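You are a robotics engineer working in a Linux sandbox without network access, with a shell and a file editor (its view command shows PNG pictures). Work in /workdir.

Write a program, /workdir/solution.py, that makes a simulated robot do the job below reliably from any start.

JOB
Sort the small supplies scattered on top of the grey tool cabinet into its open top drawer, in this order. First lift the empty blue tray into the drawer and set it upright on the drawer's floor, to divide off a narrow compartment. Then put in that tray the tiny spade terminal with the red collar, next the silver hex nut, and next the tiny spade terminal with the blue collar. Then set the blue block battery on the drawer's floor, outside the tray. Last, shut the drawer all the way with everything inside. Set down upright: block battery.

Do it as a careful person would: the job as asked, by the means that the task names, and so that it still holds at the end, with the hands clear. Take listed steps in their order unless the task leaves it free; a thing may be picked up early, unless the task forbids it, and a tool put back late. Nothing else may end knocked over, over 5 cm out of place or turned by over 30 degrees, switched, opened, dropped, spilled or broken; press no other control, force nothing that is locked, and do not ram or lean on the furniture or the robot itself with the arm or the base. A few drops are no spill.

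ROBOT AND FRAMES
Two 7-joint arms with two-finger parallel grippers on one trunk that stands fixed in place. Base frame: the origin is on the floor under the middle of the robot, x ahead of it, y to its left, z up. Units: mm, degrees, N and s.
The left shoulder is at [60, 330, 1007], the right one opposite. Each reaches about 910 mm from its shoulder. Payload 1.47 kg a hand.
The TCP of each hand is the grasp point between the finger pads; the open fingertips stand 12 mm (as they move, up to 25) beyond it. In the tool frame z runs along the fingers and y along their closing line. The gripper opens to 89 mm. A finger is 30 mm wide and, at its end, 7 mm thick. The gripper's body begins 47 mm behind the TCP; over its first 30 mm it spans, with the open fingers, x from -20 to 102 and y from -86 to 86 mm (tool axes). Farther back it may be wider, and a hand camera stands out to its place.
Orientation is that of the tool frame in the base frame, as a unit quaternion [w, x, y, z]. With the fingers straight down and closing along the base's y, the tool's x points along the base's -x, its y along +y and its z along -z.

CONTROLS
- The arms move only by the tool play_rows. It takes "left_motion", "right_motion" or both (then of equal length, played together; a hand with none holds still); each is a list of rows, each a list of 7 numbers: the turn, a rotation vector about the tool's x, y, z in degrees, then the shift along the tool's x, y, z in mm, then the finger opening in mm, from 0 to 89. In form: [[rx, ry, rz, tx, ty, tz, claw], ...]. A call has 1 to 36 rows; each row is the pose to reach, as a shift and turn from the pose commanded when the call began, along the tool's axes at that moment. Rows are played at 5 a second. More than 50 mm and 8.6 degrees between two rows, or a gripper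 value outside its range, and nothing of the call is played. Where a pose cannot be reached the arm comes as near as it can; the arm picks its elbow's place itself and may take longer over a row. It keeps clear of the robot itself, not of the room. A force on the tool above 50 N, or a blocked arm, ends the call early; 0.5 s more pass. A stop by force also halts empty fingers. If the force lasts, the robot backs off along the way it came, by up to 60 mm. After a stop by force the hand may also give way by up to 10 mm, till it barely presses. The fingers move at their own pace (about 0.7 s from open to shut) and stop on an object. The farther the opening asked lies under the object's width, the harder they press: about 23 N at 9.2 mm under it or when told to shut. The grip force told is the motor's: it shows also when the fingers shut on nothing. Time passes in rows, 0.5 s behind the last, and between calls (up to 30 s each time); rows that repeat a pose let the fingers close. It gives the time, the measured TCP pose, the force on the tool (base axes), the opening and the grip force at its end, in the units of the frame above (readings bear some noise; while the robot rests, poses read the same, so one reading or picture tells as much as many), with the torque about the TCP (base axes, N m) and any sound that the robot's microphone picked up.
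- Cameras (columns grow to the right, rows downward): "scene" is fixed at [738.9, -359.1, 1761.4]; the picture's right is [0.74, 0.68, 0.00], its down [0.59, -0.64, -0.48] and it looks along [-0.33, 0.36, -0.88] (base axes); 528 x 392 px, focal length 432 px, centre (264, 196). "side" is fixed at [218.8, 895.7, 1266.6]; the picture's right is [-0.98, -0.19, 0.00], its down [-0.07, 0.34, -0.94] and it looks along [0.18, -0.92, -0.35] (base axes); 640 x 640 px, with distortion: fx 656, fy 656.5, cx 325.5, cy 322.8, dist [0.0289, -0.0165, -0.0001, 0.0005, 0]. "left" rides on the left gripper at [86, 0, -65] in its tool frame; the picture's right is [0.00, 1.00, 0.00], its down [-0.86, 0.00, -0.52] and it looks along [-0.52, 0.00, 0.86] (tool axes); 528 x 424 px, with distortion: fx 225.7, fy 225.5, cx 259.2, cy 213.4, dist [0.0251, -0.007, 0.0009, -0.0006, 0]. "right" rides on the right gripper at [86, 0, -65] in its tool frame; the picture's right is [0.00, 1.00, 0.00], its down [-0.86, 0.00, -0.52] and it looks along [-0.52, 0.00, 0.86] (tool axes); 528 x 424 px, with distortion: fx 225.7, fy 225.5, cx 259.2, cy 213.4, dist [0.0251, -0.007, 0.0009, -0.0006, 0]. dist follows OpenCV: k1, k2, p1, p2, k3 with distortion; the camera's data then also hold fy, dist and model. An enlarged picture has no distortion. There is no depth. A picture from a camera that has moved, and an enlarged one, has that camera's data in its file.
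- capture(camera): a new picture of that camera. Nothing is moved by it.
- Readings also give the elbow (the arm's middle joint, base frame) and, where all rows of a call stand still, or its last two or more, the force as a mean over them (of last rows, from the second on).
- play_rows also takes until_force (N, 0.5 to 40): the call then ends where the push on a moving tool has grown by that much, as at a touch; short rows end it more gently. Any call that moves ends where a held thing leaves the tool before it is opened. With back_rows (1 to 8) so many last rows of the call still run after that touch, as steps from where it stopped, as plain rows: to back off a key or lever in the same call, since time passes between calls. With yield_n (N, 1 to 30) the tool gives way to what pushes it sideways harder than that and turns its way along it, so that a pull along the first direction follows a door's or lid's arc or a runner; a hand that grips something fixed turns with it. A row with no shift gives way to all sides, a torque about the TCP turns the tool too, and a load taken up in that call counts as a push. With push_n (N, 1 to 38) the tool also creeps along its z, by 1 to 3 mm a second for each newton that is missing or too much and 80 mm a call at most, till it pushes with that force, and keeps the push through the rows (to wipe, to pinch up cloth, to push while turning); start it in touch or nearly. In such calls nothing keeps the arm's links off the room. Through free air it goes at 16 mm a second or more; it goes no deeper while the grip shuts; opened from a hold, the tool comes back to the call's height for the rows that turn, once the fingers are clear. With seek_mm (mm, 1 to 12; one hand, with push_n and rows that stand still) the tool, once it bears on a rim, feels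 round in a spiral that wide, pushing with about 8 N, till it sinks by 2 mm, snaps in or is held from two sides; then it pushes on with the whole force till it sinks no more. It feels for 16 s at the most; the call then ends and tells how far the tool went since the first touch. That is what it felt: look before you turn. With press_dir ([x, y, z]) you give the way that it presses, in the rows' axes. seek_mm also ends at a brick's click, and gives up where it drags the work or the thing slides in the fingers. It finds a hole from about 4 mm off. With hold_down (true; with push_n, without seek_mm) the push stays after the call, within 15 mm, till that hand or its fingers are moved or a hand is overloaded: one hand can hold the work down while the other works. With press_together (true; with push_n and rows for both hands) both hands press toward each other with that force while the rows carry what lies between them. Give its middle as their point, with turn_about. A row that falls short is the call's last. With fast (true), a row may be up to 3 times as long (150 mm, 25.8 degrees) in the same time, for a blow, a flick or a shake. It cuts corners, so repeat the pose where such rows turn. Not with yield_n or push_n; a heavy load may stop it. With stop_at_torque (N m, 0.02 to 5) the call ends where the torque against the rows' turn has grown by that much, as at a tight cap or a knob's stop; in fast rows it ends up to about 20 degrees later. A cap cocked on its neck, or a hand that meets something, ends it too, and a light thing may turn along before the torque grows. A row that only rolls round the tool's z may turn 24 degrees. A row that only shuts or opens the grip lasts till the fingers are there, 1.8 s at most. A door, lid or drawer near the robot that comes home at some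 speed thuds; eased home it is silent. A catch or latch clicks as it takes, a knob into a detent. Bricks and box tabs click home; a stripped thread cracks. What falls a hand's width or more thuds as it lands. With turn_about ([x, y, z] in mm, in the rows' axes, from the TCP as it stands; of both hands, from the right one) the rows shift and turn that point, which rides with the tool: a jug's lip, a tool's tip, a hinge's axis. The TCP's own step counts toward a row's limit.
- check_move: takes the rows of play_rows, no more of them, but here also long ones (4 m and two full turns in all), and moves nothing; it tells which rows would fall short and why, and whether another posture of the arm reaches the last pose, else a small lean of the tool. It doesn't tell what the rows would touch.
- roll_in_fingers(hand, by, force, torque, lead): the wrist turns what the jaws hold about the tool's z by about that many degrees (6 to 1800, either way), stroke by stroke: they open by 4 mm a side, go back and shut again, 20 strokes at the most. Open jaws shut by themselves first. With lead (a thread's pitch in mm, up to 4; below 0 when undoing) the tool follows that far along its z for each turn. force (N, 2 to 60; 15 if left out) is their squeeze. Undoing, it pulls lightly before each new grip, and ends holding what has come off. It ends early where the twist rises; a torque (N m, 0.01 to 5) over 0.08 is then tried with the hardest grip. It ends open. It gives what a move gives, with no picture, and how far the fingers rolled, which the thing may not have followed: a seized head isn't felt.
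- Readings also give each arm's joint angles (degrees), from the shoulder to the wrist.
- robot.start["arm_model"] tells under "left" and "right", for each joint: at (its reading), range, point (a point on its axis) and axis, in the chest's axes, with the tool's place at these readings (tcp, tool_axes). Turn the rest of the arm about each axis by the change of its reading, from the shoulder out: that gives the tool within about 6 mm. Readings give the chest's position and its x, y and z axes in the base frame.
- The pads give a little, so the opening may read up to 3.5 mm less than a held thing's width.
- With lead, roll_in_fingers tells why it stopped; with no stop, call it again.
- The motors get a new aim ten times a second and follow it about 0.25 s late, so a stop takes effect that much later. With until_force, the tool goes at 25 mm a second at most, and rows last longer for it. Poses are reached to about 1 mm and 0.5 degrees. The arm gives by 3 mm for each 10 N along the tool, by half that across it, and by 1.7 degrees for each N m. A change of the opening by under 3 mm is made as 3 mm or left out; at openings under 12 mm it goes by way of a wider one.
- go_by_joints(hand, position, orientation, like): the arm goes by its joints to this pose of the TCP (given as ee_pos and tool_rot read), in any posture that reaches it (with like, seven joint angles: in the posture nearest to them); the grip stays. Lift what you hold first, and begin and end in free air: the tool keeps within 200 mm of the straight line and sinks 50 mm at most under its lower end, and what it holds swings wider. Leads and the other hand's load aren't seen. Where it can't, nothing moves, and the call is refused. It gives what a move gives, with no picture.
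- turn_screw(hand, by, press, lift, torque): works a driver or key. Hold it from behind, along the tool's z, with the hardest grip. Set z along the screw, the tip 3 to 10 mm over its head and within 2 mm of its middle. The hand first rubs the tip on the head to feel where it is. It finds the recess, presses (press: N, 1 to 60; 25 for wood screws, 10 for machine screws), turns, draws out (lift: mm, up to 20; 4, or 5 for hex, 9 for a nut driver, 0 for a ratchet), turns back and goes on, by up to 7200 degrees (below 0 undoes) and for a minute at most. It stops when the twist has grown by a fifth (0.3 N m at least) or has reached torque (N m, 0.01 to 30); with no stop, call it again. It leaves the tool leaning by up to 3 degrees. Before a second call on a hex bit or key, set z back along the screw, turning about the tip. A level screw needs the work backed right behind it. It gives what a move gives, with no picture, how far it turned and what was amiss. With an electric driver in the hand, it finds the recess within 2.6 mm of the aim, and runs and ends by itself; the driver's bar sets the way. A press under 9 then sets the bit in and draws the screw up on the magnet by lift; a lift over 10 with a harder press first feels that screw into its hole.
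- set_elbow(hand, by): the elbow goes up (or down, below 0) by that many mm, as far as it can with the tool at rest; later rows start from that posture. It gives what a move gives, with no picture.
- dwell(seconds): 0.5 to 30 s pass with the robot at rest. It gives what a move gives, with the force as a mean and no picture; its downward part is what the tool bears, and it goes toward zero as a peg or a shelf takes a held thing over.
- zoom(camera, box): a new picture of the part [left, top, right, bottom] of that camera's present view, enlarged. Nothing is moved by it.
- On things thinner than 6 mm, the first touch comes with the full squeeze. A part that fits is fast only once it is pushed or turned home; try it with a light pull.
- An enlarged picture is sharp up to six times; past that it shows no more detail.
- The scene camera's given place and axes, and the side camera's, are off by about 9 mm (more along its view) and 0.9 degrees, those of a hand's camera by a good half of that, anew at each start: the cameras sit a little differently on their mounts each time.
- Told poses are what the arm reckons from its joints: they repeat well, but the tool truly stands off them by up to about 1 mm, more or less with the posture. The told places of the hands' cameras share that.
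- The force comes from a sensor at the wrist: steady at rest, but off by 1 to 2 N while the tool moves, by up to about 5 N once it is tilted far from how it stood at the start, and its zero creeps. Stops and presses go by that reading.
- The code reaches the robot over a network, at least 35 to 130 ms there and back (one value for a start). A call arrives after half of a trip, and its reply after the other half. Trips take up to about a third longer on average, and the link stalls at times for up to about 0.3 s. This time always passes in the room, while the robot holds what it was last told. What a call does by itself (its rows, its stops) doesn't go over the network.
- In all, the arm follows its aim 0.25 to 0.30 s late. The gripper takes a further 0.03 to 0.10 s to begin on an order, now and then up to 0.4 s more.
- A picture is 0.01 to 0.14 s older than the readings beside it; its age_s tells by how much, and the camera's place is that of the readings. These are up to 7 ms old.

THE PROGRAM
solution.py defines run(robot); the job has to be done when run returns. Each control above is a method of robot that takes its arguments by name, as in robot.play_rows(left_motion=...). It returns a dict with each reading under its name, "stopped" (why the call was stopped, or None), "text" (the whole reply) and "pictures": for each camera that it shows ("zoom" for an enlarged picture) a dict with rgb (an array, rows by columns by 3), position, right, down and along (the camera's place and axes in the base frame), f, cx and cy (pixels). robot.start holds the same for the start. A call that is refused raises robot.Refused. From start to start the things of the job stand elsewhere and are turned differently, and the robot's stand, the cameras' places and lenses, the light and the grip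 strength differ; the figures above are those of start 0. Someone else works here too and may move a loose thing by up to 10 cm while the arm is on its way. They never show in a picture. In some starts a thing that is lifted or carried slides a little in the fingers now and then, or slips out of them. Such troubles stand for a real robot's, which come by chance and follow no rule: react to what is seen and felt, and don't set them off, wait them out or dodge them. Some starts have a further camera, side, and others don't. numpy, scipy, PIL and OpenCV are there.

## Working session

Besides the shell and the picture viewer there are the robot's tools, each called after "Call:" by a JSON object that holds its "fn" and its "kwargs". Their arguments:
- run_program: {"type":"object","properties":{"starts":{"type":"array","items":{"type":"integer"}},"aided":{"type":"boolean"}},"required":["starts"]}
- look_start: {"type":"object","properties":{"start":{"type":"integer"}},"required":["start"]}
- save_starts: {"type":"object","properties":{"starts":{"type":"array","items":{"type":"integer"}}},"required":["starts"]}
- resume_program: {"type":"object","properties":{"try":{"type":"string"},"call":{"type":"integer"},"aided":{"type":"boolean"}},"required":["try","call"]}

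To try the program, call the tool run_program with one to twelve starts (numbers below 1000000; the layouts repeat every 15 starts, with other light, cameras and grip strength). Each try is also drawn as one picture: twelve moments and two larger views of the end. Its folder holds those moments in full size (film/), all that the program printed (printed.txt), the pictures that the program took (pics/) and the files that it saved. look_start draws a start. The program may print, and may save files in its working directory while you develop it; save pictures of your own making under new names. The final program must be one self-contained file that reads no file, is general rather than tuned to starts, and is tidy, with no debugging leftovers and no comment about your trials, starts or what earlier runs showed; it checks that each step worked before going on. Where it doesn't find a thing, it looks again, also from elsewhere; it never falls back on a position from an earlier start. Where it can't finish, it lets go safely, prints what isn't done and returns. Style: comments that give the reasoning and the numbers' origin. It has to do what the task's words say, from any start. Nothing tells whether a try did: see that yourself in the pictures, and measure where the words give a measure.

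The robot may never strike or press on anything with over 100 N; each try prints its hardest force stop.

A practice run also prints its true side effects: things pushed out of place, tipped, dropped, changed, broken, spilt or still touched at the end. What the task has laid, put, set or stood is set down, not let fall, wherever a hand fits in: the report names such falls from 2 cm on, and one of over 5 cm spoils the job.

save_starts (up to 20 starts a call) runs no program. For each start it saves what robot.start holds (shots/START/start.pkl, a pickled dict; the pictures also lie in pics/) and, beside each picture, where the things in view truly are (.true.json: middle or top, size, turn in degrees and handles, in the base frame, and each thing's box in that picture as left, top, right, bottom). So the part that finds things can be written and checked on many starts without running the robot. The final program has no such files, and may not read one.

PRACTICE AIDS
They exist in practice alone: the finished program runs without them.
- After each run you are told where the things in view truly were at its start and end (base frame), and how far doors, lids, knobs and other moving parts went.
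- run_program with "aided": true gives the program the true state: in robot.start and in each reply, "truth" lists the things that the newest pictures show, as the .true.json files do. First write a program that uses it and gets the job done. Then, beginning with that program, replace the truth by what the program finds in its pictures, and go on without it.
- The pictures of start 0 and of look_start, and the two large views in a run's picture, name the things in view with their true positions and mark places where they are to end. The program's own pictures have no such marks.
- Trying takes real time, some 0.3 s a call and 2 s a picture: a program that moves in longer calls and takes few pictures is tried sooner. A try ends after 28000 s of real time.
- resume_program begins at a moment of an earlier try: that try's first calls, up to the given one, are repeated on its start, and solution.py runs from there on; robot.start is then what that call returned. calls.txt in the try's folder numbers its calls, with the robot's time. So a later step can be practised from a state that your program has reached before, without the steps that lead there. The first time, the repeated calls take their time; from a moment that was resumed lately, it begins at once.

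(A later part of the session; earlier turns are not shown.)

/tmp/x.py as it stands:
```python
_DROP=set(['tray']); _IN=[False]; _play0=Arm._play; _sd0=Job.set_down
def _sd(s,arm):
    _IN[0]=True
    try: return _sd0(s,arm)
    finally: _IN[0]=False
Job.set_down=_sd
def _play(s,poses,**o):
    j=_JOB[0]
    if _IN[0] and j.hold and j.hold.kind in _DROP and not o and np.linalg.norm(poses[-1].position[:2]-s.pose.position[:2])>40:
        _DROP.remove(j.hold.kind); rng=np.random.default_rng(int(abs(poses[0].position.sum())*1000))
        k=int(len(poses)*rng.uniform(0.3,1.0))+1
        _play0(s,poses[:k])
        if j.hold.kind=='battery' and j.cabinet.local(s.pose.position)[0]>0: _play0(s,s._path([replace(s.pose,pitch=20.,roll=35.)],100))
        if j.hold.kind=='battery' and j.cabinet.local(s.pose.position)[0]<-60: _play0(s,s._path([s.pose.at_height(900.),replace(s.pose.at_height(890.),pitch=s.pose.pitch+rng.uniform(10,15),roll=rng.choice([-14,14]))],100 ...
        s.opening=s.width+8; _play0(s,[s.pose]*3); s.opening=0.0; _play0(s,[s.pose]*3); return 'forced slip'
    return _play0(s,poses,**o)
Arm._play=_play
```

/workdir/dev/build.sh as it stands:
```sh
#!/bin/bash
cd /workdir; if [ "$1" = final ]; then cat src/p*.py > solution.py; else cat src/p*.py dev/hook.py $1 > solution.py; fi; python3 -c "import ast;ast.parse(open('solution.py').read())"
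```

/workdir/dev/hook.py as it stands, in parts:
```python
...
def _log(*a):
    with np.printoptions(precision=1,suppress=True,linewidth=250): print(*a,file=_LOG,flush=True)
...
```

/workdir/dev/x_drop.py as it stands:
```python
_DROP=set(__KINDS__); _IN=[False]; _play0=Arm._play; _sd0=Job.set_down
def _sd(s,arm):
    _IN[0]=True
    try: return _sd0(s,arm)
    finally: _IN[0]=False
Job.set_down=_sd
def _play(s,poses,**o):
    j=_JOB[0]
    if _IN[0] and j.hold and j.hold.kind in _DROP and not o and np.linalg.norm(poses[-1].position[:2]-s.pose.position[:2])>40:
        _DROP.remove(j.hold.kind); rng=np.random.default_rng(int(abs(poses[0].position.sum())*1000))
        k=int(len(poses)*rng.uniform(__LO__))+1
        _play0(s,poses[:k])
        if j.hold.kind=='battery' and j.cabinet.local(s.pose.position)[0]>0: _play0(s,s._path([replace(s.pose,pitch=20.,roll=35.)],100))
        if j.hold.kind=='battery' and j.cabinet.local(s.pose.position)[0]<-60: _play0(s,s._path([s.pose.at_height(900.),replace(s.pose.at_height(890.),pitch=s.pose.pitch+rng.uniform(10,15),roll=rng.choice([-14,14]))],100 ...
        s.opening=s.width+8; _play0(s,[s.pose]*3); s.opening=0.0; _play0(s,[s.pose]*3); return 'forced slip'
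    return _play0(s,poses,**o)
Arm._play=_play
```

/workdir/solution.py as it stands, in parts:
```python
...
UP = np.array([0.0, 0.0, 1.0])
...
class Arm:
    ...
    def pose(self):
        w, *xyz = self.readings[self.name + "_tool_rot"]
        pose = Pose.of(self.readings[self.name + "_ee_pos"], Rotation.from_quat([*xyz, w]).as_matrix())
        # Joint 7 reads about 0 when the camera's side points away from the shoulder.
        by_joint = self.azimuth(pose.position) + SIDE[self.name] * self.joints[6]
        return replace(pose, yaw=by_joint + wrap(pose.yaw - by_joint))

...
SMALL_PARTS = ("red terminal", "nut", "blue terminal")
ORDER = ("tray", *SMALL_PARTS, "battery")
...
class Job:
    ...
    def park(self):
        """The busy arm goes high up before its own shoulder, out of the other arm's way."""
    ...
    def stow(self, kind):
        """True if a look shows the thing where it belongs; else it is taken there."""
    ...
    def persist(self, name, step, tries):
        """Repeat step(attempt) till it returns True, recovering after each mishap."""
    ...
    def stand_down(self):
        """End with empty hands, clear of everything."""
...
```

View /workdir/runs/019_start30/film.png

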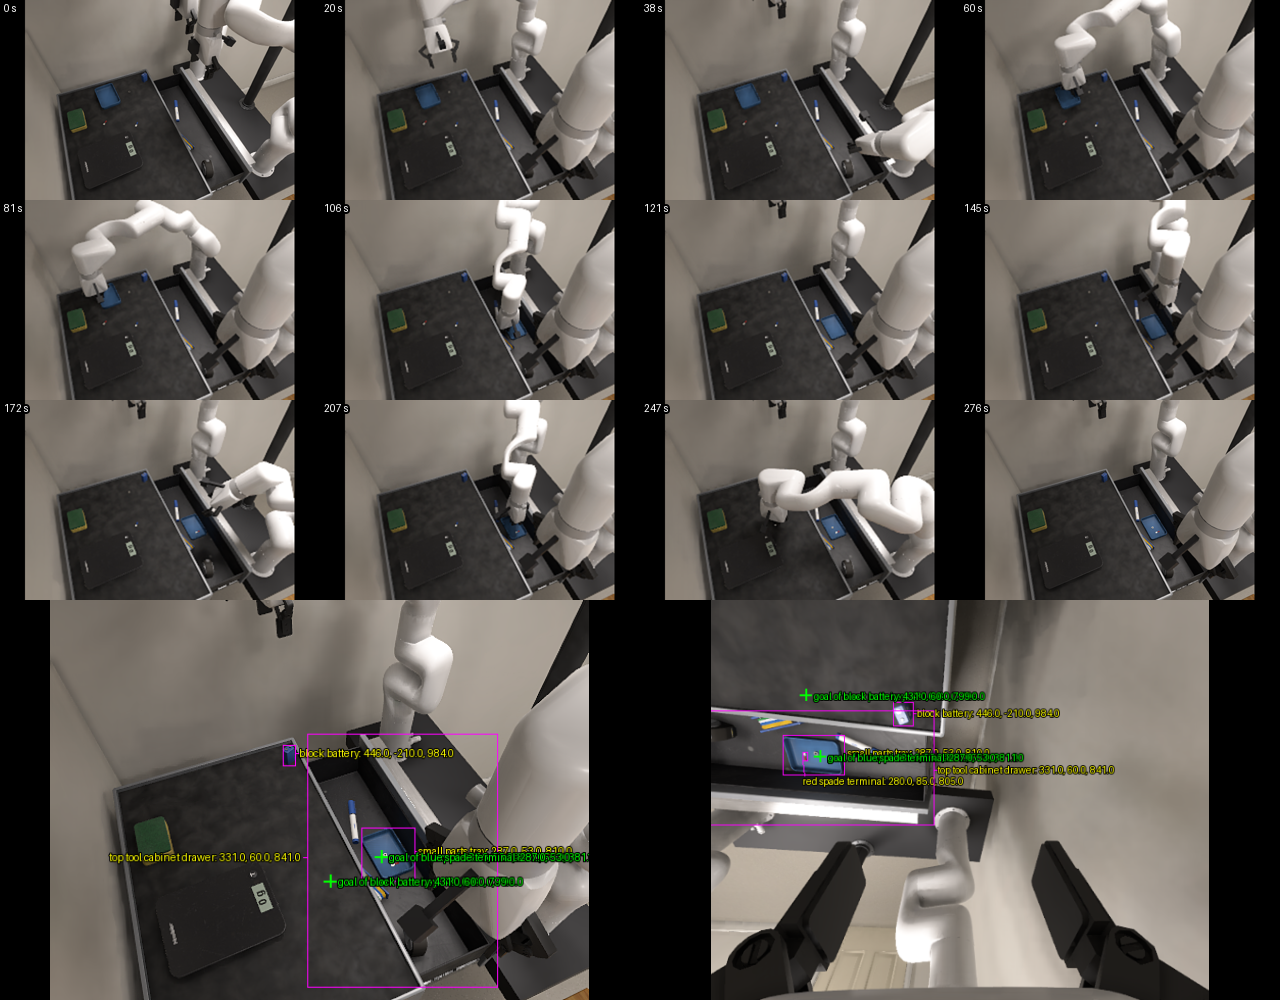

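```bash
cd /workdir && cp solution.py old/solution_019.py && tail -48 runs/019_start30/calls.txt | cut -c1-160; ls runs/019_start30/pics | tail -20; cat dev/x_drop.py | head -3
```

```text
113 216.6 s play_rows
114 219.2 s play_rows
115 222.5 s play_rows
116 225.9 s play_rows
117 226.0 s capture
118 226.0 s zoom
119 226.2 s zoom
120 230.0 s play_rows
121 233.8 s play_rows
122 233.9 s capture
123 234.0 s zoom
124 238.2 s play_rows
125 240.4 s play_rows
126 240.5 s capture
127 240.6 s zoom
128 242.4 s play_rows
129 244.6 s play_rows
130 245.9 s play_rows
131 247.3 s play_rows
132 249.5 s play_rows
133 250.9 s play_rows
134 254.3 s play_rows
135 257.7 s play_rows
136 261.1 s play_rows
137 261.2 s capture
138 261.3 s zoom
139 261.4 s zoom
140 263.0 s play_rows
141 263.1 s capture
142 263.2 s zoom
143 263.3 s zoom
144 264.9 s play_rows
145 264.9 s capture
146 265.0 s zoom
147 265.1 s zoom
148 266.9 s play_rows
149 267.0 s capture
150 267.1 s zoom
151 267.2 s zoom
152 269.0 s play_rows
153 269.0 s capture
154 269.1 s zoom
155 269.2 s zoom
156 270.9 s play_rows
157 270.9 s capture
158 271.0 s zoom
159 271.1 s zoom
160 276.4 s play_rows
177_zoom.json
177_zoom.png
179_left.json
179_left.png
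180_zoom.json
180_zoom.png
181_zoom.json
181_zoom.png
183_left.json
183_left.png
184_zoom.json
184_zoom.png
185_zoom.json
185_zoom.png
187_left.json
187_left.png
188_zoom.json
188_zoom.png
189_zoom.json
189_zoom.png
_DROP=set(__KINDS__); _IN=[False]; _play0=Arm._play; _sd0=Job.set_down
def _sd(s,arm):
    _IN[0]=True
```

```bash
cd /workdir && cat > dev/x_drop2.py <<'EOF'

# repeated drops of the small parts at random rows of the carry; goes on after giving up on one
_LEFT={k:__N__ for k in SMALL_PARTS}; _IN=[False]; _play0=Arm._play; _sd0=Job.set_down; _RNG=[None]
def _sd(s,arm):
    _IN[0]=True
    try: return _sd0(s,arm)
    finally: _IN[0]=False
Job.set_down=_sd
def _play(s,poses,**o):
    j=_JOB[0]
    if _IN[0] and j.hold and _LEFT.get(j.hold.kind) and poses[-1].position[2]>850 and len(poses)>4:
        if _RNG[0] is None: _RNG[0]=np.random.default_rng(int(abs(poses[0].position.sum())*1000)+__SEED__)
        k=_RNG[0].geometric(1/40.)
        if k<=len(poses) and poses[k-1].position[2]>860:
            _LEFT[j.hold.kind]-=1
            _play0(s,poses[:k],**o); _log('DROP',j.hold.kind,s.pose.position)
            s.opening=s.width+8; _play0(s,[s.pose]*3); s.opening=0.0; _play0(s,[s.pose]*3); return 'forced slip'
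    return _play0(s,poses,**o)
Arm._play=_play
def _run(robot):
    job=Job(robot); job.persist("first look",job.get_bearings,3)
    for kind in ORDER[:4]:
        try: job.persist(kind,lambda _: job.stow(kind),14); _log('RESULT',kind,'ok')
        except GiveUp as e: print('GAVE UP',e); _log('RESULT',kind,'FAILED',e); job.stand_down()
        job.park()
EOF
cat > dev/drop2.sh <<'EOF'
#!/bin/bash
cd /workdir; sed "s/__N__/$1/; s/__SEED__/$2/" dev/x_drop2.py > /tmp/x.py; dev/build.sh /tmp/x.py
sed -i 's/print(f"{name}: {mishap}")/_log("MISHAP",name,mishap)/' solution.py
EOF
chmod +x dev/drop2.sh; dev/drop2.sh 3 0
```

```text
(no output)
```

Call:
{"fn": "run_program", "kwargs": {"starts": [16,17,18,19,20,21,22,24,25,26], "aided": true}}

```text
start 16: the program ran to its end; ended at 287 s after 159 calls; force stops 0; side effects: none; picture: runs/020_start16/film.png
truly, at the start (base frame, mm): small parts tray middle [618.0, 32.0, 971.0], turned -98.0 degrees; top tool cabinet drawer inside top [431.0, 60.0, 799.0], turned -90.0 degrees; red spade terminal middle [462.0, -7.0, 962.0], turned 81.0 degrees; hex nut middle [505.0, -49.0, 962.0], turned -5.0 degrees; blue spade terminal middle [539.0, -14.0, 962.0], turned -109.0 degrees; block battery middle [449.0, 148.0, 984.0], turned -143.0 degrees; top tool cabinet drawer middle [331.0, 60.0, 841.0], slid to 200.0 (shut 0.0, open 375.0)
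truly, at the end (base frame, mm): small parts tray middle [284.0, 53.0, 810.0], turned 90.0 degrees; top tool cabinet drawer inside top [431.0, 60.0, 799.0], turned -90.0 degrees; red spade terminal middle [291.0, 29.0, 805.0], turned 0.0 degrees; hex nut middle [249.0, 29.0, 805.0], turned -16.0 degrees; blue spade terminal middle [293.0, 82.0, 805.0], turned -180.0 degrees; block battery middle [449.0, 148.0, 984.0], turned -143.0 degrees; top tool cabinet drawer middle [331.0, 60.0, 841.0], slid to 200.0 (shut 0.0, open 375.0); alcohol bottle cap middle [600.0, 560.0, 968.0], turned -110.0 degrees; kitchen scale tare button middle [626.0, 231.0, 979.0], slid to -0.0 (shut 0.0, open 2.0); kitchen scale middle [710.0, 289.0, 969.0], turned -88.0 degrees
truly, parts that move: top tool cabinet drawer slides from 0 (shut) to 375 (open) mm: 200 at the start, 200 to 200 on the way, 200 at the end; kitchen scale tare button slides from 0 (shut) to 2 (open) mm: -0 at the start, -0 to -0 on the way, -0 at the end; second tool cabinet drawer slides from 0 (shut) to 375 (open) mm: 0 at the start, 0 to 0 on the way, 0 at the end; third tool cabinet drawer slides from 0 (shut) to 375 (open) mm: 0 at the start, 0 to 0 on the way, 0 at the end

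start 17: the program ran to its end; ended at 355 s after 219 calls; force stops 0; side effects: red terminal was dropped, not set down; picture: runs/020_start17/film.png
truly, at the start (base frame, mm): small parts tray middle [603.0, 150.0, 971.0], turned -2.0 degrees; top tool cabinet drawer inside top [431.0, 60.0, 799.0], turned -90.0 degrees; red spade terminal middle [501.0, 142.0, 962.0], turned 45.0 degrees; hex nut middle [553.0, 16.0, 962.0], turned 140.0 degrees; blue spade terminal middle [461.0, -87.0, 962.0], turned -80.0 degrees; block battery middle [502.0, -201.0, 984.0], turned 42.0 degrees; top tool cabinet drawer middle [331.0, 60.0, 841.0], slid to 200.0 (shut 0.0, open 375.0); kitchen scale tare button middle [626.0, 256.0, 979.0], slid to -0.0 (shut 0.0, open 2.0); tape measure middle [334.0, 273.0, 832.0], turned -105.0 degrees; hex key set middle [370.0, 115.0, 813.0], turned -72.0 degrees; marker pen middle [321.0, -73.0, 808.0], turned -109.0 degrees
truly, at the end (base frame, mm): small parts tray middle [284.0, 47.0, 810.0], turned 90.0 degrees; top tool cabinet drawer inside top [431.0, 60.0, 799.0], turned -90.0 degrees; red spade terminal middle [277.0, 19.0, 805.0], turned -13.0 degrees; hex nut middle [442.0, 41.0, 965.0], turned -66.0 degrees; blue spade terminal middle [297.0, 83.0, 805.0], turned 2.0 degrees; block battery middle [502.0, -201.0, 984.0], turned 42.0 degrees; top tool cabinet drawer middle [331.0, 60.0, 841.0], slid to 200.0 (shut 0.0, open 375.0); kitchen scale tare button middle [626.0, 256.0, 979.0], slid to -0.0 (shut 0.0, open 2.0); kitchen scale middle [710.0, 314.0, 969.0], turned -88.0 degrees
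truly, parts that move: top tool cabinet drawer slides from 0 (shut) to 375 (open) mm: 200 at the start, 200 to 200 on the way, 200 at the end; kitchen scale tare button slides from 0 (shut) to 2 (open) mm: -0 at the start, -0 to -0 on the way, -0 at the end; second tool cabinet drawer slides from 0 (shut) to 375 (open) mm: 0 at the start, 0 to 0 on the way, 0 at the end; third tool cabinet drawer slides from 0 (shut) to 375 (open) mm: 0 at the start, 0 to 0 on the way, 0 at the end
GAVE UP the nut wasn't found

start 18: the program ran to its end; ended at 591 s after 387 calls; force stops 0; side effects: none; picture: runs/020_start18/film.png
truly, at the start (base frame, mm): small parts tray middle [637.0, -48.0, 971.0], turned 13.0 degrees; top tool cabinet drawer inside top [431.0, 60.0, 799.0], turned -90.0 degrees; red spade terminal middle [511.0, 45.0, 962.0], turned -27.0 degrees; hex nut middle [527.0, 155.0, 962.0], turned 27.0 degrees; blue spade terminal middle [595.0, -146.0, 962.0], turned 2.0 degrees; block battery middle [468.0, 18.0, 984.0], turned -16.0 degrees; top tool cabinet drawer middle [331.0, 60.0, 841.0], slid to 200.0 (shut 0.0, open 375.0); kitchen scale tare button middle [626.0, 121.0, 979.0], slid to -0.0 (shut 0.0, open 2.0); tape measure middle [334.0, 273.0, 832.0], turned -105.0 degrees; hex key set middle [370.0, 115.0, 813.0], turned -72.0 degrees; kitchen scale middle [710.0, 179.0, 969.0], turned -88.0 degrees
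truly, at the end (base frame, mm): small parts tray middle [286.0, 51.0, 810.0], turned 90.0 degrees; top tool cabinet drawer inside top [431.0, 60.0, 799.0], turned -90.0 degrees; red spade terminal middle [295.0, 83.0, 805.0], turned 0.0 degrees; hex nut middle [292.0, 51.0, 805.0], turned 48.0 degrees; block battery middle [469.0, 18.0, 984.0], turned -16.0 degrees; top tool cabinet drawer middle [331.0, 60.0, 841.0], slid to 200.0 (shut 0.0, open 375.0); alcohol bottle cap middle [600.0, 560.0, 968.0], turned -110.0 degrees
truly, parts that move: top tool cabinet drawer slides from 0 (shut) to 375 (open) mm: 200 at the start, 200 to 200 on the way, 200 at the end; kitchen scale tare button slides from 0 (shut) to 2 (open) mm: -0 at the start, -0 to -0 on the way, -0 at the end; second tool cabinet drawer slides from 0 (shut) to 375 (open) mm: 0 at the start, 0 to 0 on the way, 0 at the end; third tool cabinet drawer slides from 0 (shut) to 375 (open) mm: 0 at the start, 0 to 0 on the way, 0 at the end
GAVE UP the blue terminal wasn't found

start 19: the program ran to its end; ended at 257 s after 136 calls; force stops 0; side effects: none; picture: runs/020_start19/film.png
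truly, at the start (base frame, mm): small parts tray middle [587.0, 6.0, 971.0], turned 9.0 degrees; top tool cabinet drawer inside top [431.0, 10.0, 799.0], turned -90.0 degrees; red spade terminal middle [515.0, 289.0, 962.0], turned 17.0 degrees; hex nut middle [456.0, -9.0, 962.0], turned -123.0 degrees; blue spade terminal middle [569.0, -99.0, 962.0], turned 10.0 degrees; block battery middle [699.0, -106.0, 984.0], turned 41.0 degrees; top tool cabinet drawer middle [331.0, 10.0, 841.0], slid to 200.0 (shut 0.0, open 375.0); kitchen scale tare button middle [578.0, 152.0, 979.0], slid to -0.0 (shut 0.0, open 2.0); marker pen middle [321.0, -123.0, 808.0], turned -109.0 degrees
truly, at the end (base frame, mm): small parts tray middle [287.0, 6.0, 810.0], turned -90.0 degrees; top tool cabinet drawer inside top [431.0, 10.0, 799.0], turned -90.0 degrees; red spade terminal middle [289.0, 39.0, 805.0], turned 0.0 degrees; hex nut middle [291.0, 8.0, 805.0], turned -133.0 degrees; blue spade terminal middle [293.0, -24.0, 805.0], turned -3.0 degrees; block battery middle [699.0, -106.0, 984.0], turned 41.0 degrees; top tool cabinet drawer middle [331.0, 10.0, 841.0], slid to 200.0 (shut 0.0, open 375.0); alcohol bottle cap middle [600.0, 510.0, 968.0], turned -110.0 degrees; kitchen scale tare button middle [578.0, 152.0, 979.0], slid to -0.0 (shut 0.0, open 2.0); kitchen scale middle [662.0, 210.0, 969.0], turned -88.0 degrees; alcohol bottle middle [600.0, 510.0, 916.0], turned -110.0 degrees
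truly, parts that move: top tool cabinet drawer slides from 0 (shut) to 375 (open) mm: 200 at the start, 200 to 200 on the way, 200 at the end; kitchen scale tare button slides from 0 (shut) to 2 (open) mm: -0 at the start, -0 to -0 on the way, -0 at the end; second tool cabinet drawer slides from 0 (shut) to 375 (open) mm: 0 at the start, 0 to 0 on the way, 0 at the end; third tool cabinet drawer slides from 0 (shut) to 375 (open) mm: 0 at the start, 0 to 0 on the way, 0 at the end

start 20: the program ran to its end; ended at 286 s after 140 calls; force stops 0; side effects: none; picture: runs/020_start20/film.png
truly, at the start (base frame, mm): small parts tray middle [635.0, -85.0, 971.0], turned 73.0 degrees; top tool cabinet drawer inside top [431.0, 60.0, 799.0], turned -90.0 degrees; red spade terminal middle [500.0, 148.0, 962.0], turned -100.0 degrees; hex nut middle [603.0, -194.0, 962.0], turned -29.0 degrees; blue spade terminal middle [528.0, -56.0, 962.0], turned 109.0 degrees; block battery middle [471.0, -185.0, 984.0], turned 48.0 degrees; top tool cabinet drawer middle [331.0, 60.0, 841.0], slid to 200.0 (shut 0.0, open 375.0); kitchen scale tare button middle [626.0, 43.0, 979.0], slid to -0.0 (shut 0.0, open 2.0); hex key set middle [370.0, 115.0, 813.0], turned -72.0 degrees; kitchen scale middle [710.0, 101.0, 969.0], turned -88.0 degrees; tape measure middle [334.0, 273.0, 832.0], turned -105.0 degrees; marker pen middle [321.0, -73.0, 808.0], turned -109.0 degrees; flat screwdriver middle [533.0, -53.0, 814.0], turned -70.0 degrees
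truly, at the end (base frame, mm): small parts tray middle [286.0, 53.0, 810.0], turned -90.0 degrees; top tool cabinet drawer inside top [431.0, 60.0, 799.0], turned -90.0 degrees; red spade terminal middle [295.0, 22.0, 805.0], turned 0.0 degrees; hex nut middle [293.0, 54.0, 805.0], turned -49.0 degrees; blue spade terminal middle [292.0, 90.0, 805.0], turned 2.0 degrees; block battery middle [471.0, -185.0, 984.0], turned 48.0 degrees; top tool cabinet drawer middle [331.0, 60.0, 841.0], slid to 200.0 (shut 0.0, open 375.0)
truly, parts that move: top tool cabinet drawer slides from 0 (shut) to 375 (open) mm: 200 at the start, 200 to 200 on the way, 200 at the end; kitchen scale tare button slides from 0 (shut) to 2 (open) mm: -0 at the start, -0 to -0 on the way, -0 at the end; second tool cabinet drawer slides from 0 (shut) to 375 (open) mm: 0 at the start, 0 to 0 on the way, 0 at the end; third tool cabinet drawer slides from 0 (shut) to 375 (open) mm: 0 at the start, 0 to 0 on the way, 0 at the end

start 21: the program ran to its end; ended at 250 s after 134 calls; force stops 0; side effects: none; picture: runs/020_start21/film.png
truly, at the start (base frame, mm): small parts tray middle [679.0, 7.0, 971.0], turned 13.0 degrees; top tool cabinet drawer inside top [431.0, 60.0, 799.0], turned -90.0 degrees; red spade terminal middle [653.0, 122.0, 962.0], turned -78.0 degrees; hex nut middle [469.0, 342.0, 962.0], turned -37.0 degrees; blue spade terminal middle [481.0, 194.0, 962.0], turned 115.0 degrees; block battery middle [564.0, -181.0, 984.0], turned 32.0 degrees; top tool cabinet drawer middle [331.0, 60.0, 841.0], slid to 200.0 (shut 0.0, open 375.0); marker pen middle [321.0, -73.0, 808.0], turned -109.0 degrees; flat screwdriver middle [533.0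, -53.0, 814.0], turned -70.0 degrees; kitchen scale tare button middle [626.0, 241.0, 979.0], slid to -0.0 (shut 0.0, open 2.0); hex key set middle [370.0, 115.0, 813.0], turned -72.0 degrees; tape measure middle [334.0, 273.0, 832.0], turned -105.0 degrees
truly, at the end (base frame, mm): small parts tray middle [286.0, 50.0, 810.0], turned -90.0 degrees; top tool cabinet drawer inside top [431.0, 60.0, 799.0], turned -90.0 degrees; red spade terminal middle [293.0, 83.0, 805.0], turned 0.0 degrees; hex nut middle [292.0, 51.0, 805.0], turned -41.0 degrees; blue spade terminal middle [297.0, 20.0, 805.0], turned -180.0 degrees; block battery middle [564.0, -181.0, 984.0], turned 32.0 degrees; top tool cabinet drawer middle [331.0, 60.0, 841.0], slid to 200.0 (shut 0.0, open 375.0); kitchen scale tare button middle [626.0, 241.0, 979.0], slid to -0.0 (shut 0.0, open 2.0); kitchen scale middle [710.0, 299.0, 969.0], turned -88.0 degrees
truly, parts that move: top tool cabinet drawer slides from 0 (shut) to 375 (open) mm: 200 at the start, 200 to 200 on the way, 200 at the end; kitchen scale tare button slides from 0 (shut) to 2 (open) mm: -0 at the start, -0 to -0 on the way, -0 at the end; second tool cabinet drawer slides from 0 (shut) to 375 (open) mm: 0 at the start, 0 to 0 on the way, 0 at the end; third tool cabinet drawer slides from 0 (shut) to 375 (open) mm: 0 at the start, 0 to 0 on the way, 0 at the end

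start 22: the program ran to its end; ended at 330 s after 174 calls; force stops 0; side effects: none; picture: runs/020_start22/film.png
truly, at the start (base frame, mm): small parts tray middle [675.0, -165.0, 971.0], turned -131.0 degrees; top tool cabinet drawer inside top [431.0, 10.0, 799.0], turned -90.0 degrees; red spade terminal middle [527.0, 228.0, 962.0], turned -110.0 degrees; hex nut middle [553.0, 160.0, 962.0], turned -82.0 degrees; block battery middle [474.0, -217.0, 984.0], turned 83.0 degrees; top tool cabinet drawer middle [331.0, 10.0, 841.0], slid to 200.0 (shut 0.0, open 375.0); kitchen scale tare button middle [626.0, 15.0, 979.0], slid to -0.0 (shut 0.0, open 2.0); tape measure middle [334.0, 223.0, 832.0], turned -105.0 degrees
truly, at the end (base frame, mm): small parts tray middle [287.0, 9.0, 810.0], turned 90.0 degrees; top tool cabinet drawer inside top [431.0, 10.0, 799.0], turned -90.0 degrees; red spade terminal middle [296.0, 40.0, 805.0], turned 180.0 degrees; hex nut middle [292.0, 8.0, 805.0], turned -58.0 degrees; blue spade terminal middle [296.0, -24.0, 805.0], turned 180.0 degrees; block battery middle [474.0, -217.0, 984.0], turned 83.0 degrees; top tool cabinet drawer middle [331.0, 10.0, 841.0], slid to 200.0 (shut 0.0, open 375.0); alcohol bottle cap middle [600.0, 510.0, 968.0], turned -110.0 degrees; alcohol bottle middle [600.0, 510.0, 916.0], turned -110.0 degrees
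truly, parts that move: top tool cabinet drawer slides from 0 (shut) to 375 (open) mm: 200 at the start, 200 to 200 on the way, 200 at the end; kitchen scale tare button slides from 0 (shut) to 2 (open) mm: -0 at the start, -0 to -0 on the way, -0 at the end; second tool cabinet drawer slides from 0 (shut) to 375 (open) mm: 0 at the start, 0 to 0 on the way, 0 at the end; third tool cabinet drawer slides from 0 (shut) to 375 (open) mm: 0 at the start, 0 to 0 on the way, 0 at the end

start 24: the program ran to its end; ended at 320 s after 171 calls; force stops 0; side effects: none; picture: runs/020_start24/film.png
truly, at the start (base frame, mm): small parts tray middle [594.0, 68.0, 971.0], turned 141.0 degrees; top tool cabinet drawer inside top [431.0, 60.0, 799.0], turned -90.0 degrees; red spade terminal middle [444.0, 318.0, 962.0], turned -107.0 degrees; hex nut middle [646.0, 168.0, 962.0], turned -32.0 degrees; blue spade terminal middle [539.0, -80.0, 962.0], turned 96.0 degrees; block battery middle [483.0, 42.0, 984.0], turned 127.0 degrees; top tool cabinet drawer middle [331.0, 60.0, 841.0], slid to 200.0 (shut 0.0, open 375.0); kitchen scale tare button middle [626.0, 236.0, 979.0], slid to -0.0 (shut 0.0, open 2.0); tape measure middle [334.0, 273.0, 832.0], turned -105.0 degrees; hex key set middle [370.0, 115.0, 813.0], turned -72.0 degrees
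truly, at the end (base frame, mm): small parts tray middle [283.0, 46.0, 810.0], turned -90.0 degrees; top tool cabinet drawer inside top [431.0, 60.0, 799.0], turned -90.0 degrees; red spade terminal middle [289.0, 20.0, 805.0], turned 140.0 degrees; hex nut middle [293.0, 55.0, 805.0], turned 51.0 degrees; blue spade terminal middle [285.0, 81.0, 805.0], turned -2.0 degrees; block battery middle [483.0, 42.0, 984.0], turned 127.0 degrees; top tool cabinet drawer middle [331.0, 60.0, 841.0], slid to 200.0 (shut 0.0, open 375.0); kitchen scale tare button middle [626.0, 236.0, 979.0], slid to -0.0 (shut 0.0, open 2.0); kitchen scale middle [710.0, 294.0, 969.0], turned -88.0 degrees
truly, parts that move: top tool cabinet drawer slides from 0 (shut) to 375 (open) mm: 200 at the start, 200 to 200 on the way, 200 at the end; kitchen scale tare button slides from 0 (shut) to 2 (open) mm: -0 at the start, -0 to -0 on the way, -0 at the end; second tool cabinet drawer slides from 0 (shut) to 375 (open) mm: 0 at the start, 0 to 0 on the way, 0 at the end; third tool cabinet drawer slides from 0 (shut) to 375 (open) mm: 0 at the start, 0 to 0 on the way, 0 at the end

start 25: the program ran to its end; ended at 259 s after 135 calls; force stops 0; side effects: none; picture: runs/020_start25/film.png
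truly, at the start (base frame, mm): small parts tray middle [620.0, -35.0, 971.0], turned 20.0 degrees; top tool cabinet drawer inside top [431.0, 60.0, 799.0], turned -90.0 degrees; red spade terminal middle [447.0, -46.0, 962.0], turned 25.0 degrees; hex nut middle [440.0, 164.0, 962.0], turned 170.0 degrees; blue spade terminal middle [443.0, -86.0, 962.0], turned -125.0 degrees; block battery middle [711.0, -241.0, 984.0], turned 95.0 degrees; top tool cabinet drawer middle [331.0, 60.0, 841.0], slid to 200.0 (shut 0.0, open 375.0); kitchen scale tare button middle [626.0, 74.0, 979.0], slid to -0.0 (shut 0.0, open 2.0); marker pen middle [321.0, -73.0, 808.0], turned -109.0 degrees; tape measure middle [334.0, 273.0, 832.0], turned -105.0 degrees; flat screwdriver middle [533.0, -53.0, 814.0], turned -70.0 degrees
truly, at the end (base frame, mm): small parts tray middle [285.0, 51.0, 810.0], turned 90.0 degrees; top tool cabinet drawer inside top [431.0, 60.0, 799.0], turned -90.0 degrees; red spade terminal middle [291.0, 18.0, 805.0], turned 0.0 degrees; hex nut middle [293.0, 50.0, 805.0], turned 180.0 degrees; blue spade terminal middle [284.0, 82.0, 805.0], turned 180.0 degrees; block battery middle [711.0, -241.0, 984.0], turned 95.0 degrees; top tool cabinet drawer middle [331.0, 60.0, 841.0], slid to 200.0 (shut 0.0, open 375.0)
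truly, parts that move: top tool cabinet drawer slides from 0 (shut) to 375 (open) mm: 200 at the start, 200 to 200 on the way, 200 at the end; kitchen scale tare button slides from 0 (shut) to 2 (open) mm: -0 at the start, -0 to -0 on the way, -0 at the end; second tool cabinet drawer slides from 0 (shut) to 375 (open) mm: 0 at the start, 0 to 0 on the way, 0 at the end; third tool cabinet drawer slides from 0 (shut) to 375 (open) mm: 0 at the start, 0 to 0 on the way, 0 at the end

start 26: the program ran to its end; ended at 252 s after 134 calls; force stops 0; side effects: none; picture: runs/020_start26/film.png
truly, at the start (base frame, mm): small parts tray middle [543.0, 71.0, 971.0], turned 153.0 degrees; top tool cabinet drawer inside top [431.0, 60.0, 799.0], turned -90.0 degrees; red spade terminal middle [551.0, 213.0, 962.0], turned 61.0 degrees; hex nut middle [640.0, 195.0, 962.0], turned 165.0 degrees; blue spade terminal middle [671.0, 183.0, 962.0], turned 101.0 degrees; block battery middle [549.0, 173.0, 984.0], turned 9.0 degrees; top tool cabinet drawer middle [331.0, 60.0, 841.0], slid to 200.0 (shut 0.0, open 375.0); tape measure middle [334.0, 273.0, 832.0], turned -105.0 degrees; marker pen middle [321.0, -73.0, 808.0], turned -109.0 degrees; kitchen scale tare button middle [626.0, 256.0, 979.0], slid to -0.0 (shut 0.0, open 2.0); hex key set middle [370.0, 115.0, 813.0], turned -72.0 degrees
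truly, at the end (base frame, mm): small parts tray middle [286.0, 50.0, 810.0], turned 90.0 degrees; top tool cabinet drawer inside top [431.0, 60.0, 799.0], turned -90.0 degrees; red spade terminal middle [298.0, 15.0, 805.0], turned -179.0 degrees; hex nut middle [294.0, 51.0, 805.0], turned 180.0 degrees; blue spade terminal middle [294.0, 82.0, 805.0], turned 180.0 degrees; block battery middle [549.0, 173.0, 984.0], turned 9.0 degrees; top tool cabinet drawer middle [331.0, 60.0, 841.0], slid to 200.0 (shut 0.0, open 375.0); kitchen scale tare button middle [626.0, 256.0, 979.0], slid to -0.0 (shut 0.0, open 2.0); alcohol bottle cap middle [600.0, 560.0, 968.0], turned -110.0 degrees; kitchen scale middle [710.0, 314.0, 969.0], turned -88.0 degrees
truly, parts that move: top tool cabinet drawer slides from 0 (shut) to 375 (open) mm: 200 at the start, 200 to 200 on the way, 200 at the end; kitchen scale tare button slides from 0 (shut) to 2 (open) mm: -0 at the start, -0 to -0 on the way, -0 at the end; second tool cabinet drawer slides from 0 (shut) to 375 (open) mm: 0 at the start, 0 to 0 on the way, 0 at the end; third tool cabinet drawer slides from 0 (shut) to 375 (open) mm: 0 at the start, 0 to 0 on the way, 0 at the end
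```

```bash
cd /workdir; for r in runs/020_*; do echo "== $r"; grep -E "^DROP|> locate|! locate|^MISHAP|FAILED" $r/log.txt | grep -A1 -E "^DROP|^MISHAP" | grep -v "forced slip\|^--" | sed 's/  > locate//; s/ view[0-9]*\] .*//' | cut -c1-120; done
```

```text
== runs/020_start16
DROP nut [ 318.2   49.9 1055.4]
 [nut] -> [Thing(247.7,26.8 z802 yaw0 s1.62 h5)
DROP blue terminal [ 473.5   21.  1055.6]
 [blue terminal] -> [Thing(518.7,68.5 z960 yaw-75 s0.97 h5)
== runs/020_start17
DROP red terminal [ 301.3   20.  1053.5]
 [red terminal] -> [Thing(277.6,19.5 z802 yaw167 s0.92 h5)
DROP nut [ 427.4   28.5 1054.3]
  ! locate [nut] GiveUp("the nut wasn't found")
MISHAP blue terminal stopped in row 7 (right hand): the held thing left the tool; the commanded pose is now the measured
 [blue terminal] -> [Thing(463.3,-85.1 z960 yaw102 s0.99 h5)
== runs/020_start18
DROP blue terminal [ 349.7    3.6 1054. ]
 [blue terminal] -> [Thing(458.6,33.8 z960 yaw97 s0.65 h5)
MISHAP blue terminal it is no longer where it was seen
 [blue terminal] -> [Thing(458.9,34.1 z960 yaw88 s0.64 h5)
MISHAP blue terminal the hand met something on its way down
 [blue terminal] -> [Thing(459.9,34.8 z960 yaw89 s0.64 h5)
MISHAP blue terminal the hand met something on its way down
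  ! locate [blue terminal] GiveUp("the blue terminal wasn't found")
== runs/020_start19
== runs/020_start20
== runs/020_start21
== runs/020_start22
MISHAP tray stopped in row 6 (right hand): the held thing left the tool; the commanded pose is now the measured one
 [tray] -> [Thing(676.2,-167.0 z960 yaw49 s0.79 h22)
DROP nut [ 474.5   95.4 1055.1]
 [nut] -> [Thing(494.4,110.5 z960 yaw0 s2.20 h5)
== runs/020_start24
DROP red terminal [ 448.4  326.6 1054.5]
 [red terminal] -> [Thing(451.9,382.1 z960 yaw-15 s0.99 h5)
MISHAP red terminal it isn't in the fingers
 [red terminal] -> [Thing(451.6,382.3 z960 yaw-15 s0.99 h5)
== runs/020_start25
== runs/020_start26
```

```bash
cd /workdir && sed -i 's/poses\[-1\].position\[2\]>850 and len(poses)>4/poses[0].position[2]>870 and len(poses)>4/; s/geometric(1\/40.)/geometric(1\/30.)/' dev/x_drop2.py && dev/drop2.sh 3 1; grep -n "sight \[blue" runs/020_start18/log.txt | sed -n 3,12p | cut -c1-170;  grep -n "sight \[nut" runs/020_start17/log.txt | sed -n 3,6p | cut -c1-170
```

```text
214:  > sight [blue terminal left view38 Thing(349.5,3.6 z799 yaw-178 s0.98 h5) 15] -> None 0.1s
216:  > sight [blue terminal left view38 Thing(349.5,3.6 z799 yaw-178 s0.98 h5) 120] -> None 0.2s
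220:  > sight [blue terminal left view41 Thing(349.5,3.6 z799 yaw-178 s0.98 h5) 15] -> None 0.0s
222:  > sight [blue terminal left view41 Thing(349.5,3.6 z799 yaw-178 s0.98 h5) 120] -> None 0.2s
226:  > sight [blue terminal left view44 Thing(320.1,230.3 z799 yaw0 s0.00 h5) 15] -> None 0.0s
228:  > sight [blue terminal left view44 Thing(320.1,230.3 z799 yaw0 s0.00 h5) 120] -> None 0.2s
232:  > sight [blue terminal left view47 Thing(320.1,60.3 z799 yaw0 s0.00 h5) 15] -> None 0.0s
234:  > sight [blue terminal left view47 Thing(320.1,60.3 z799 yaw0 s0.00 h5) 120] -> None 0.2s
238:  > sight [blue terminal left view50 Thing(320.1,-109.7 z799 yaw0 s0.00 h5) 15] -> None 0.0s
240:  > sight [blue terminal left view50 Thing(320.1,-109.7 z799 yaw0 s0.00 h5) 120] -> None 0.2s
157:  > sight [nut left view30 Thing(427.7,28.6 z960 yaw0 s1.97 h5) 15] -> None 0.1s
159:  > sight [nut left view30 Thing(427.7,28.6 z960 yaw0 s1.97 h5) 120] -> None 0.4s
163:  > sight [nut left view33 Thing(427.7,28.6 z960 yaw0 s1.97 h5) 15] -> None 0.1s
165:  > sight [nut left view33 Thing(427.7,28.6 z960 yaw0 s1.97 h5) 120] -> None 0.4s
```

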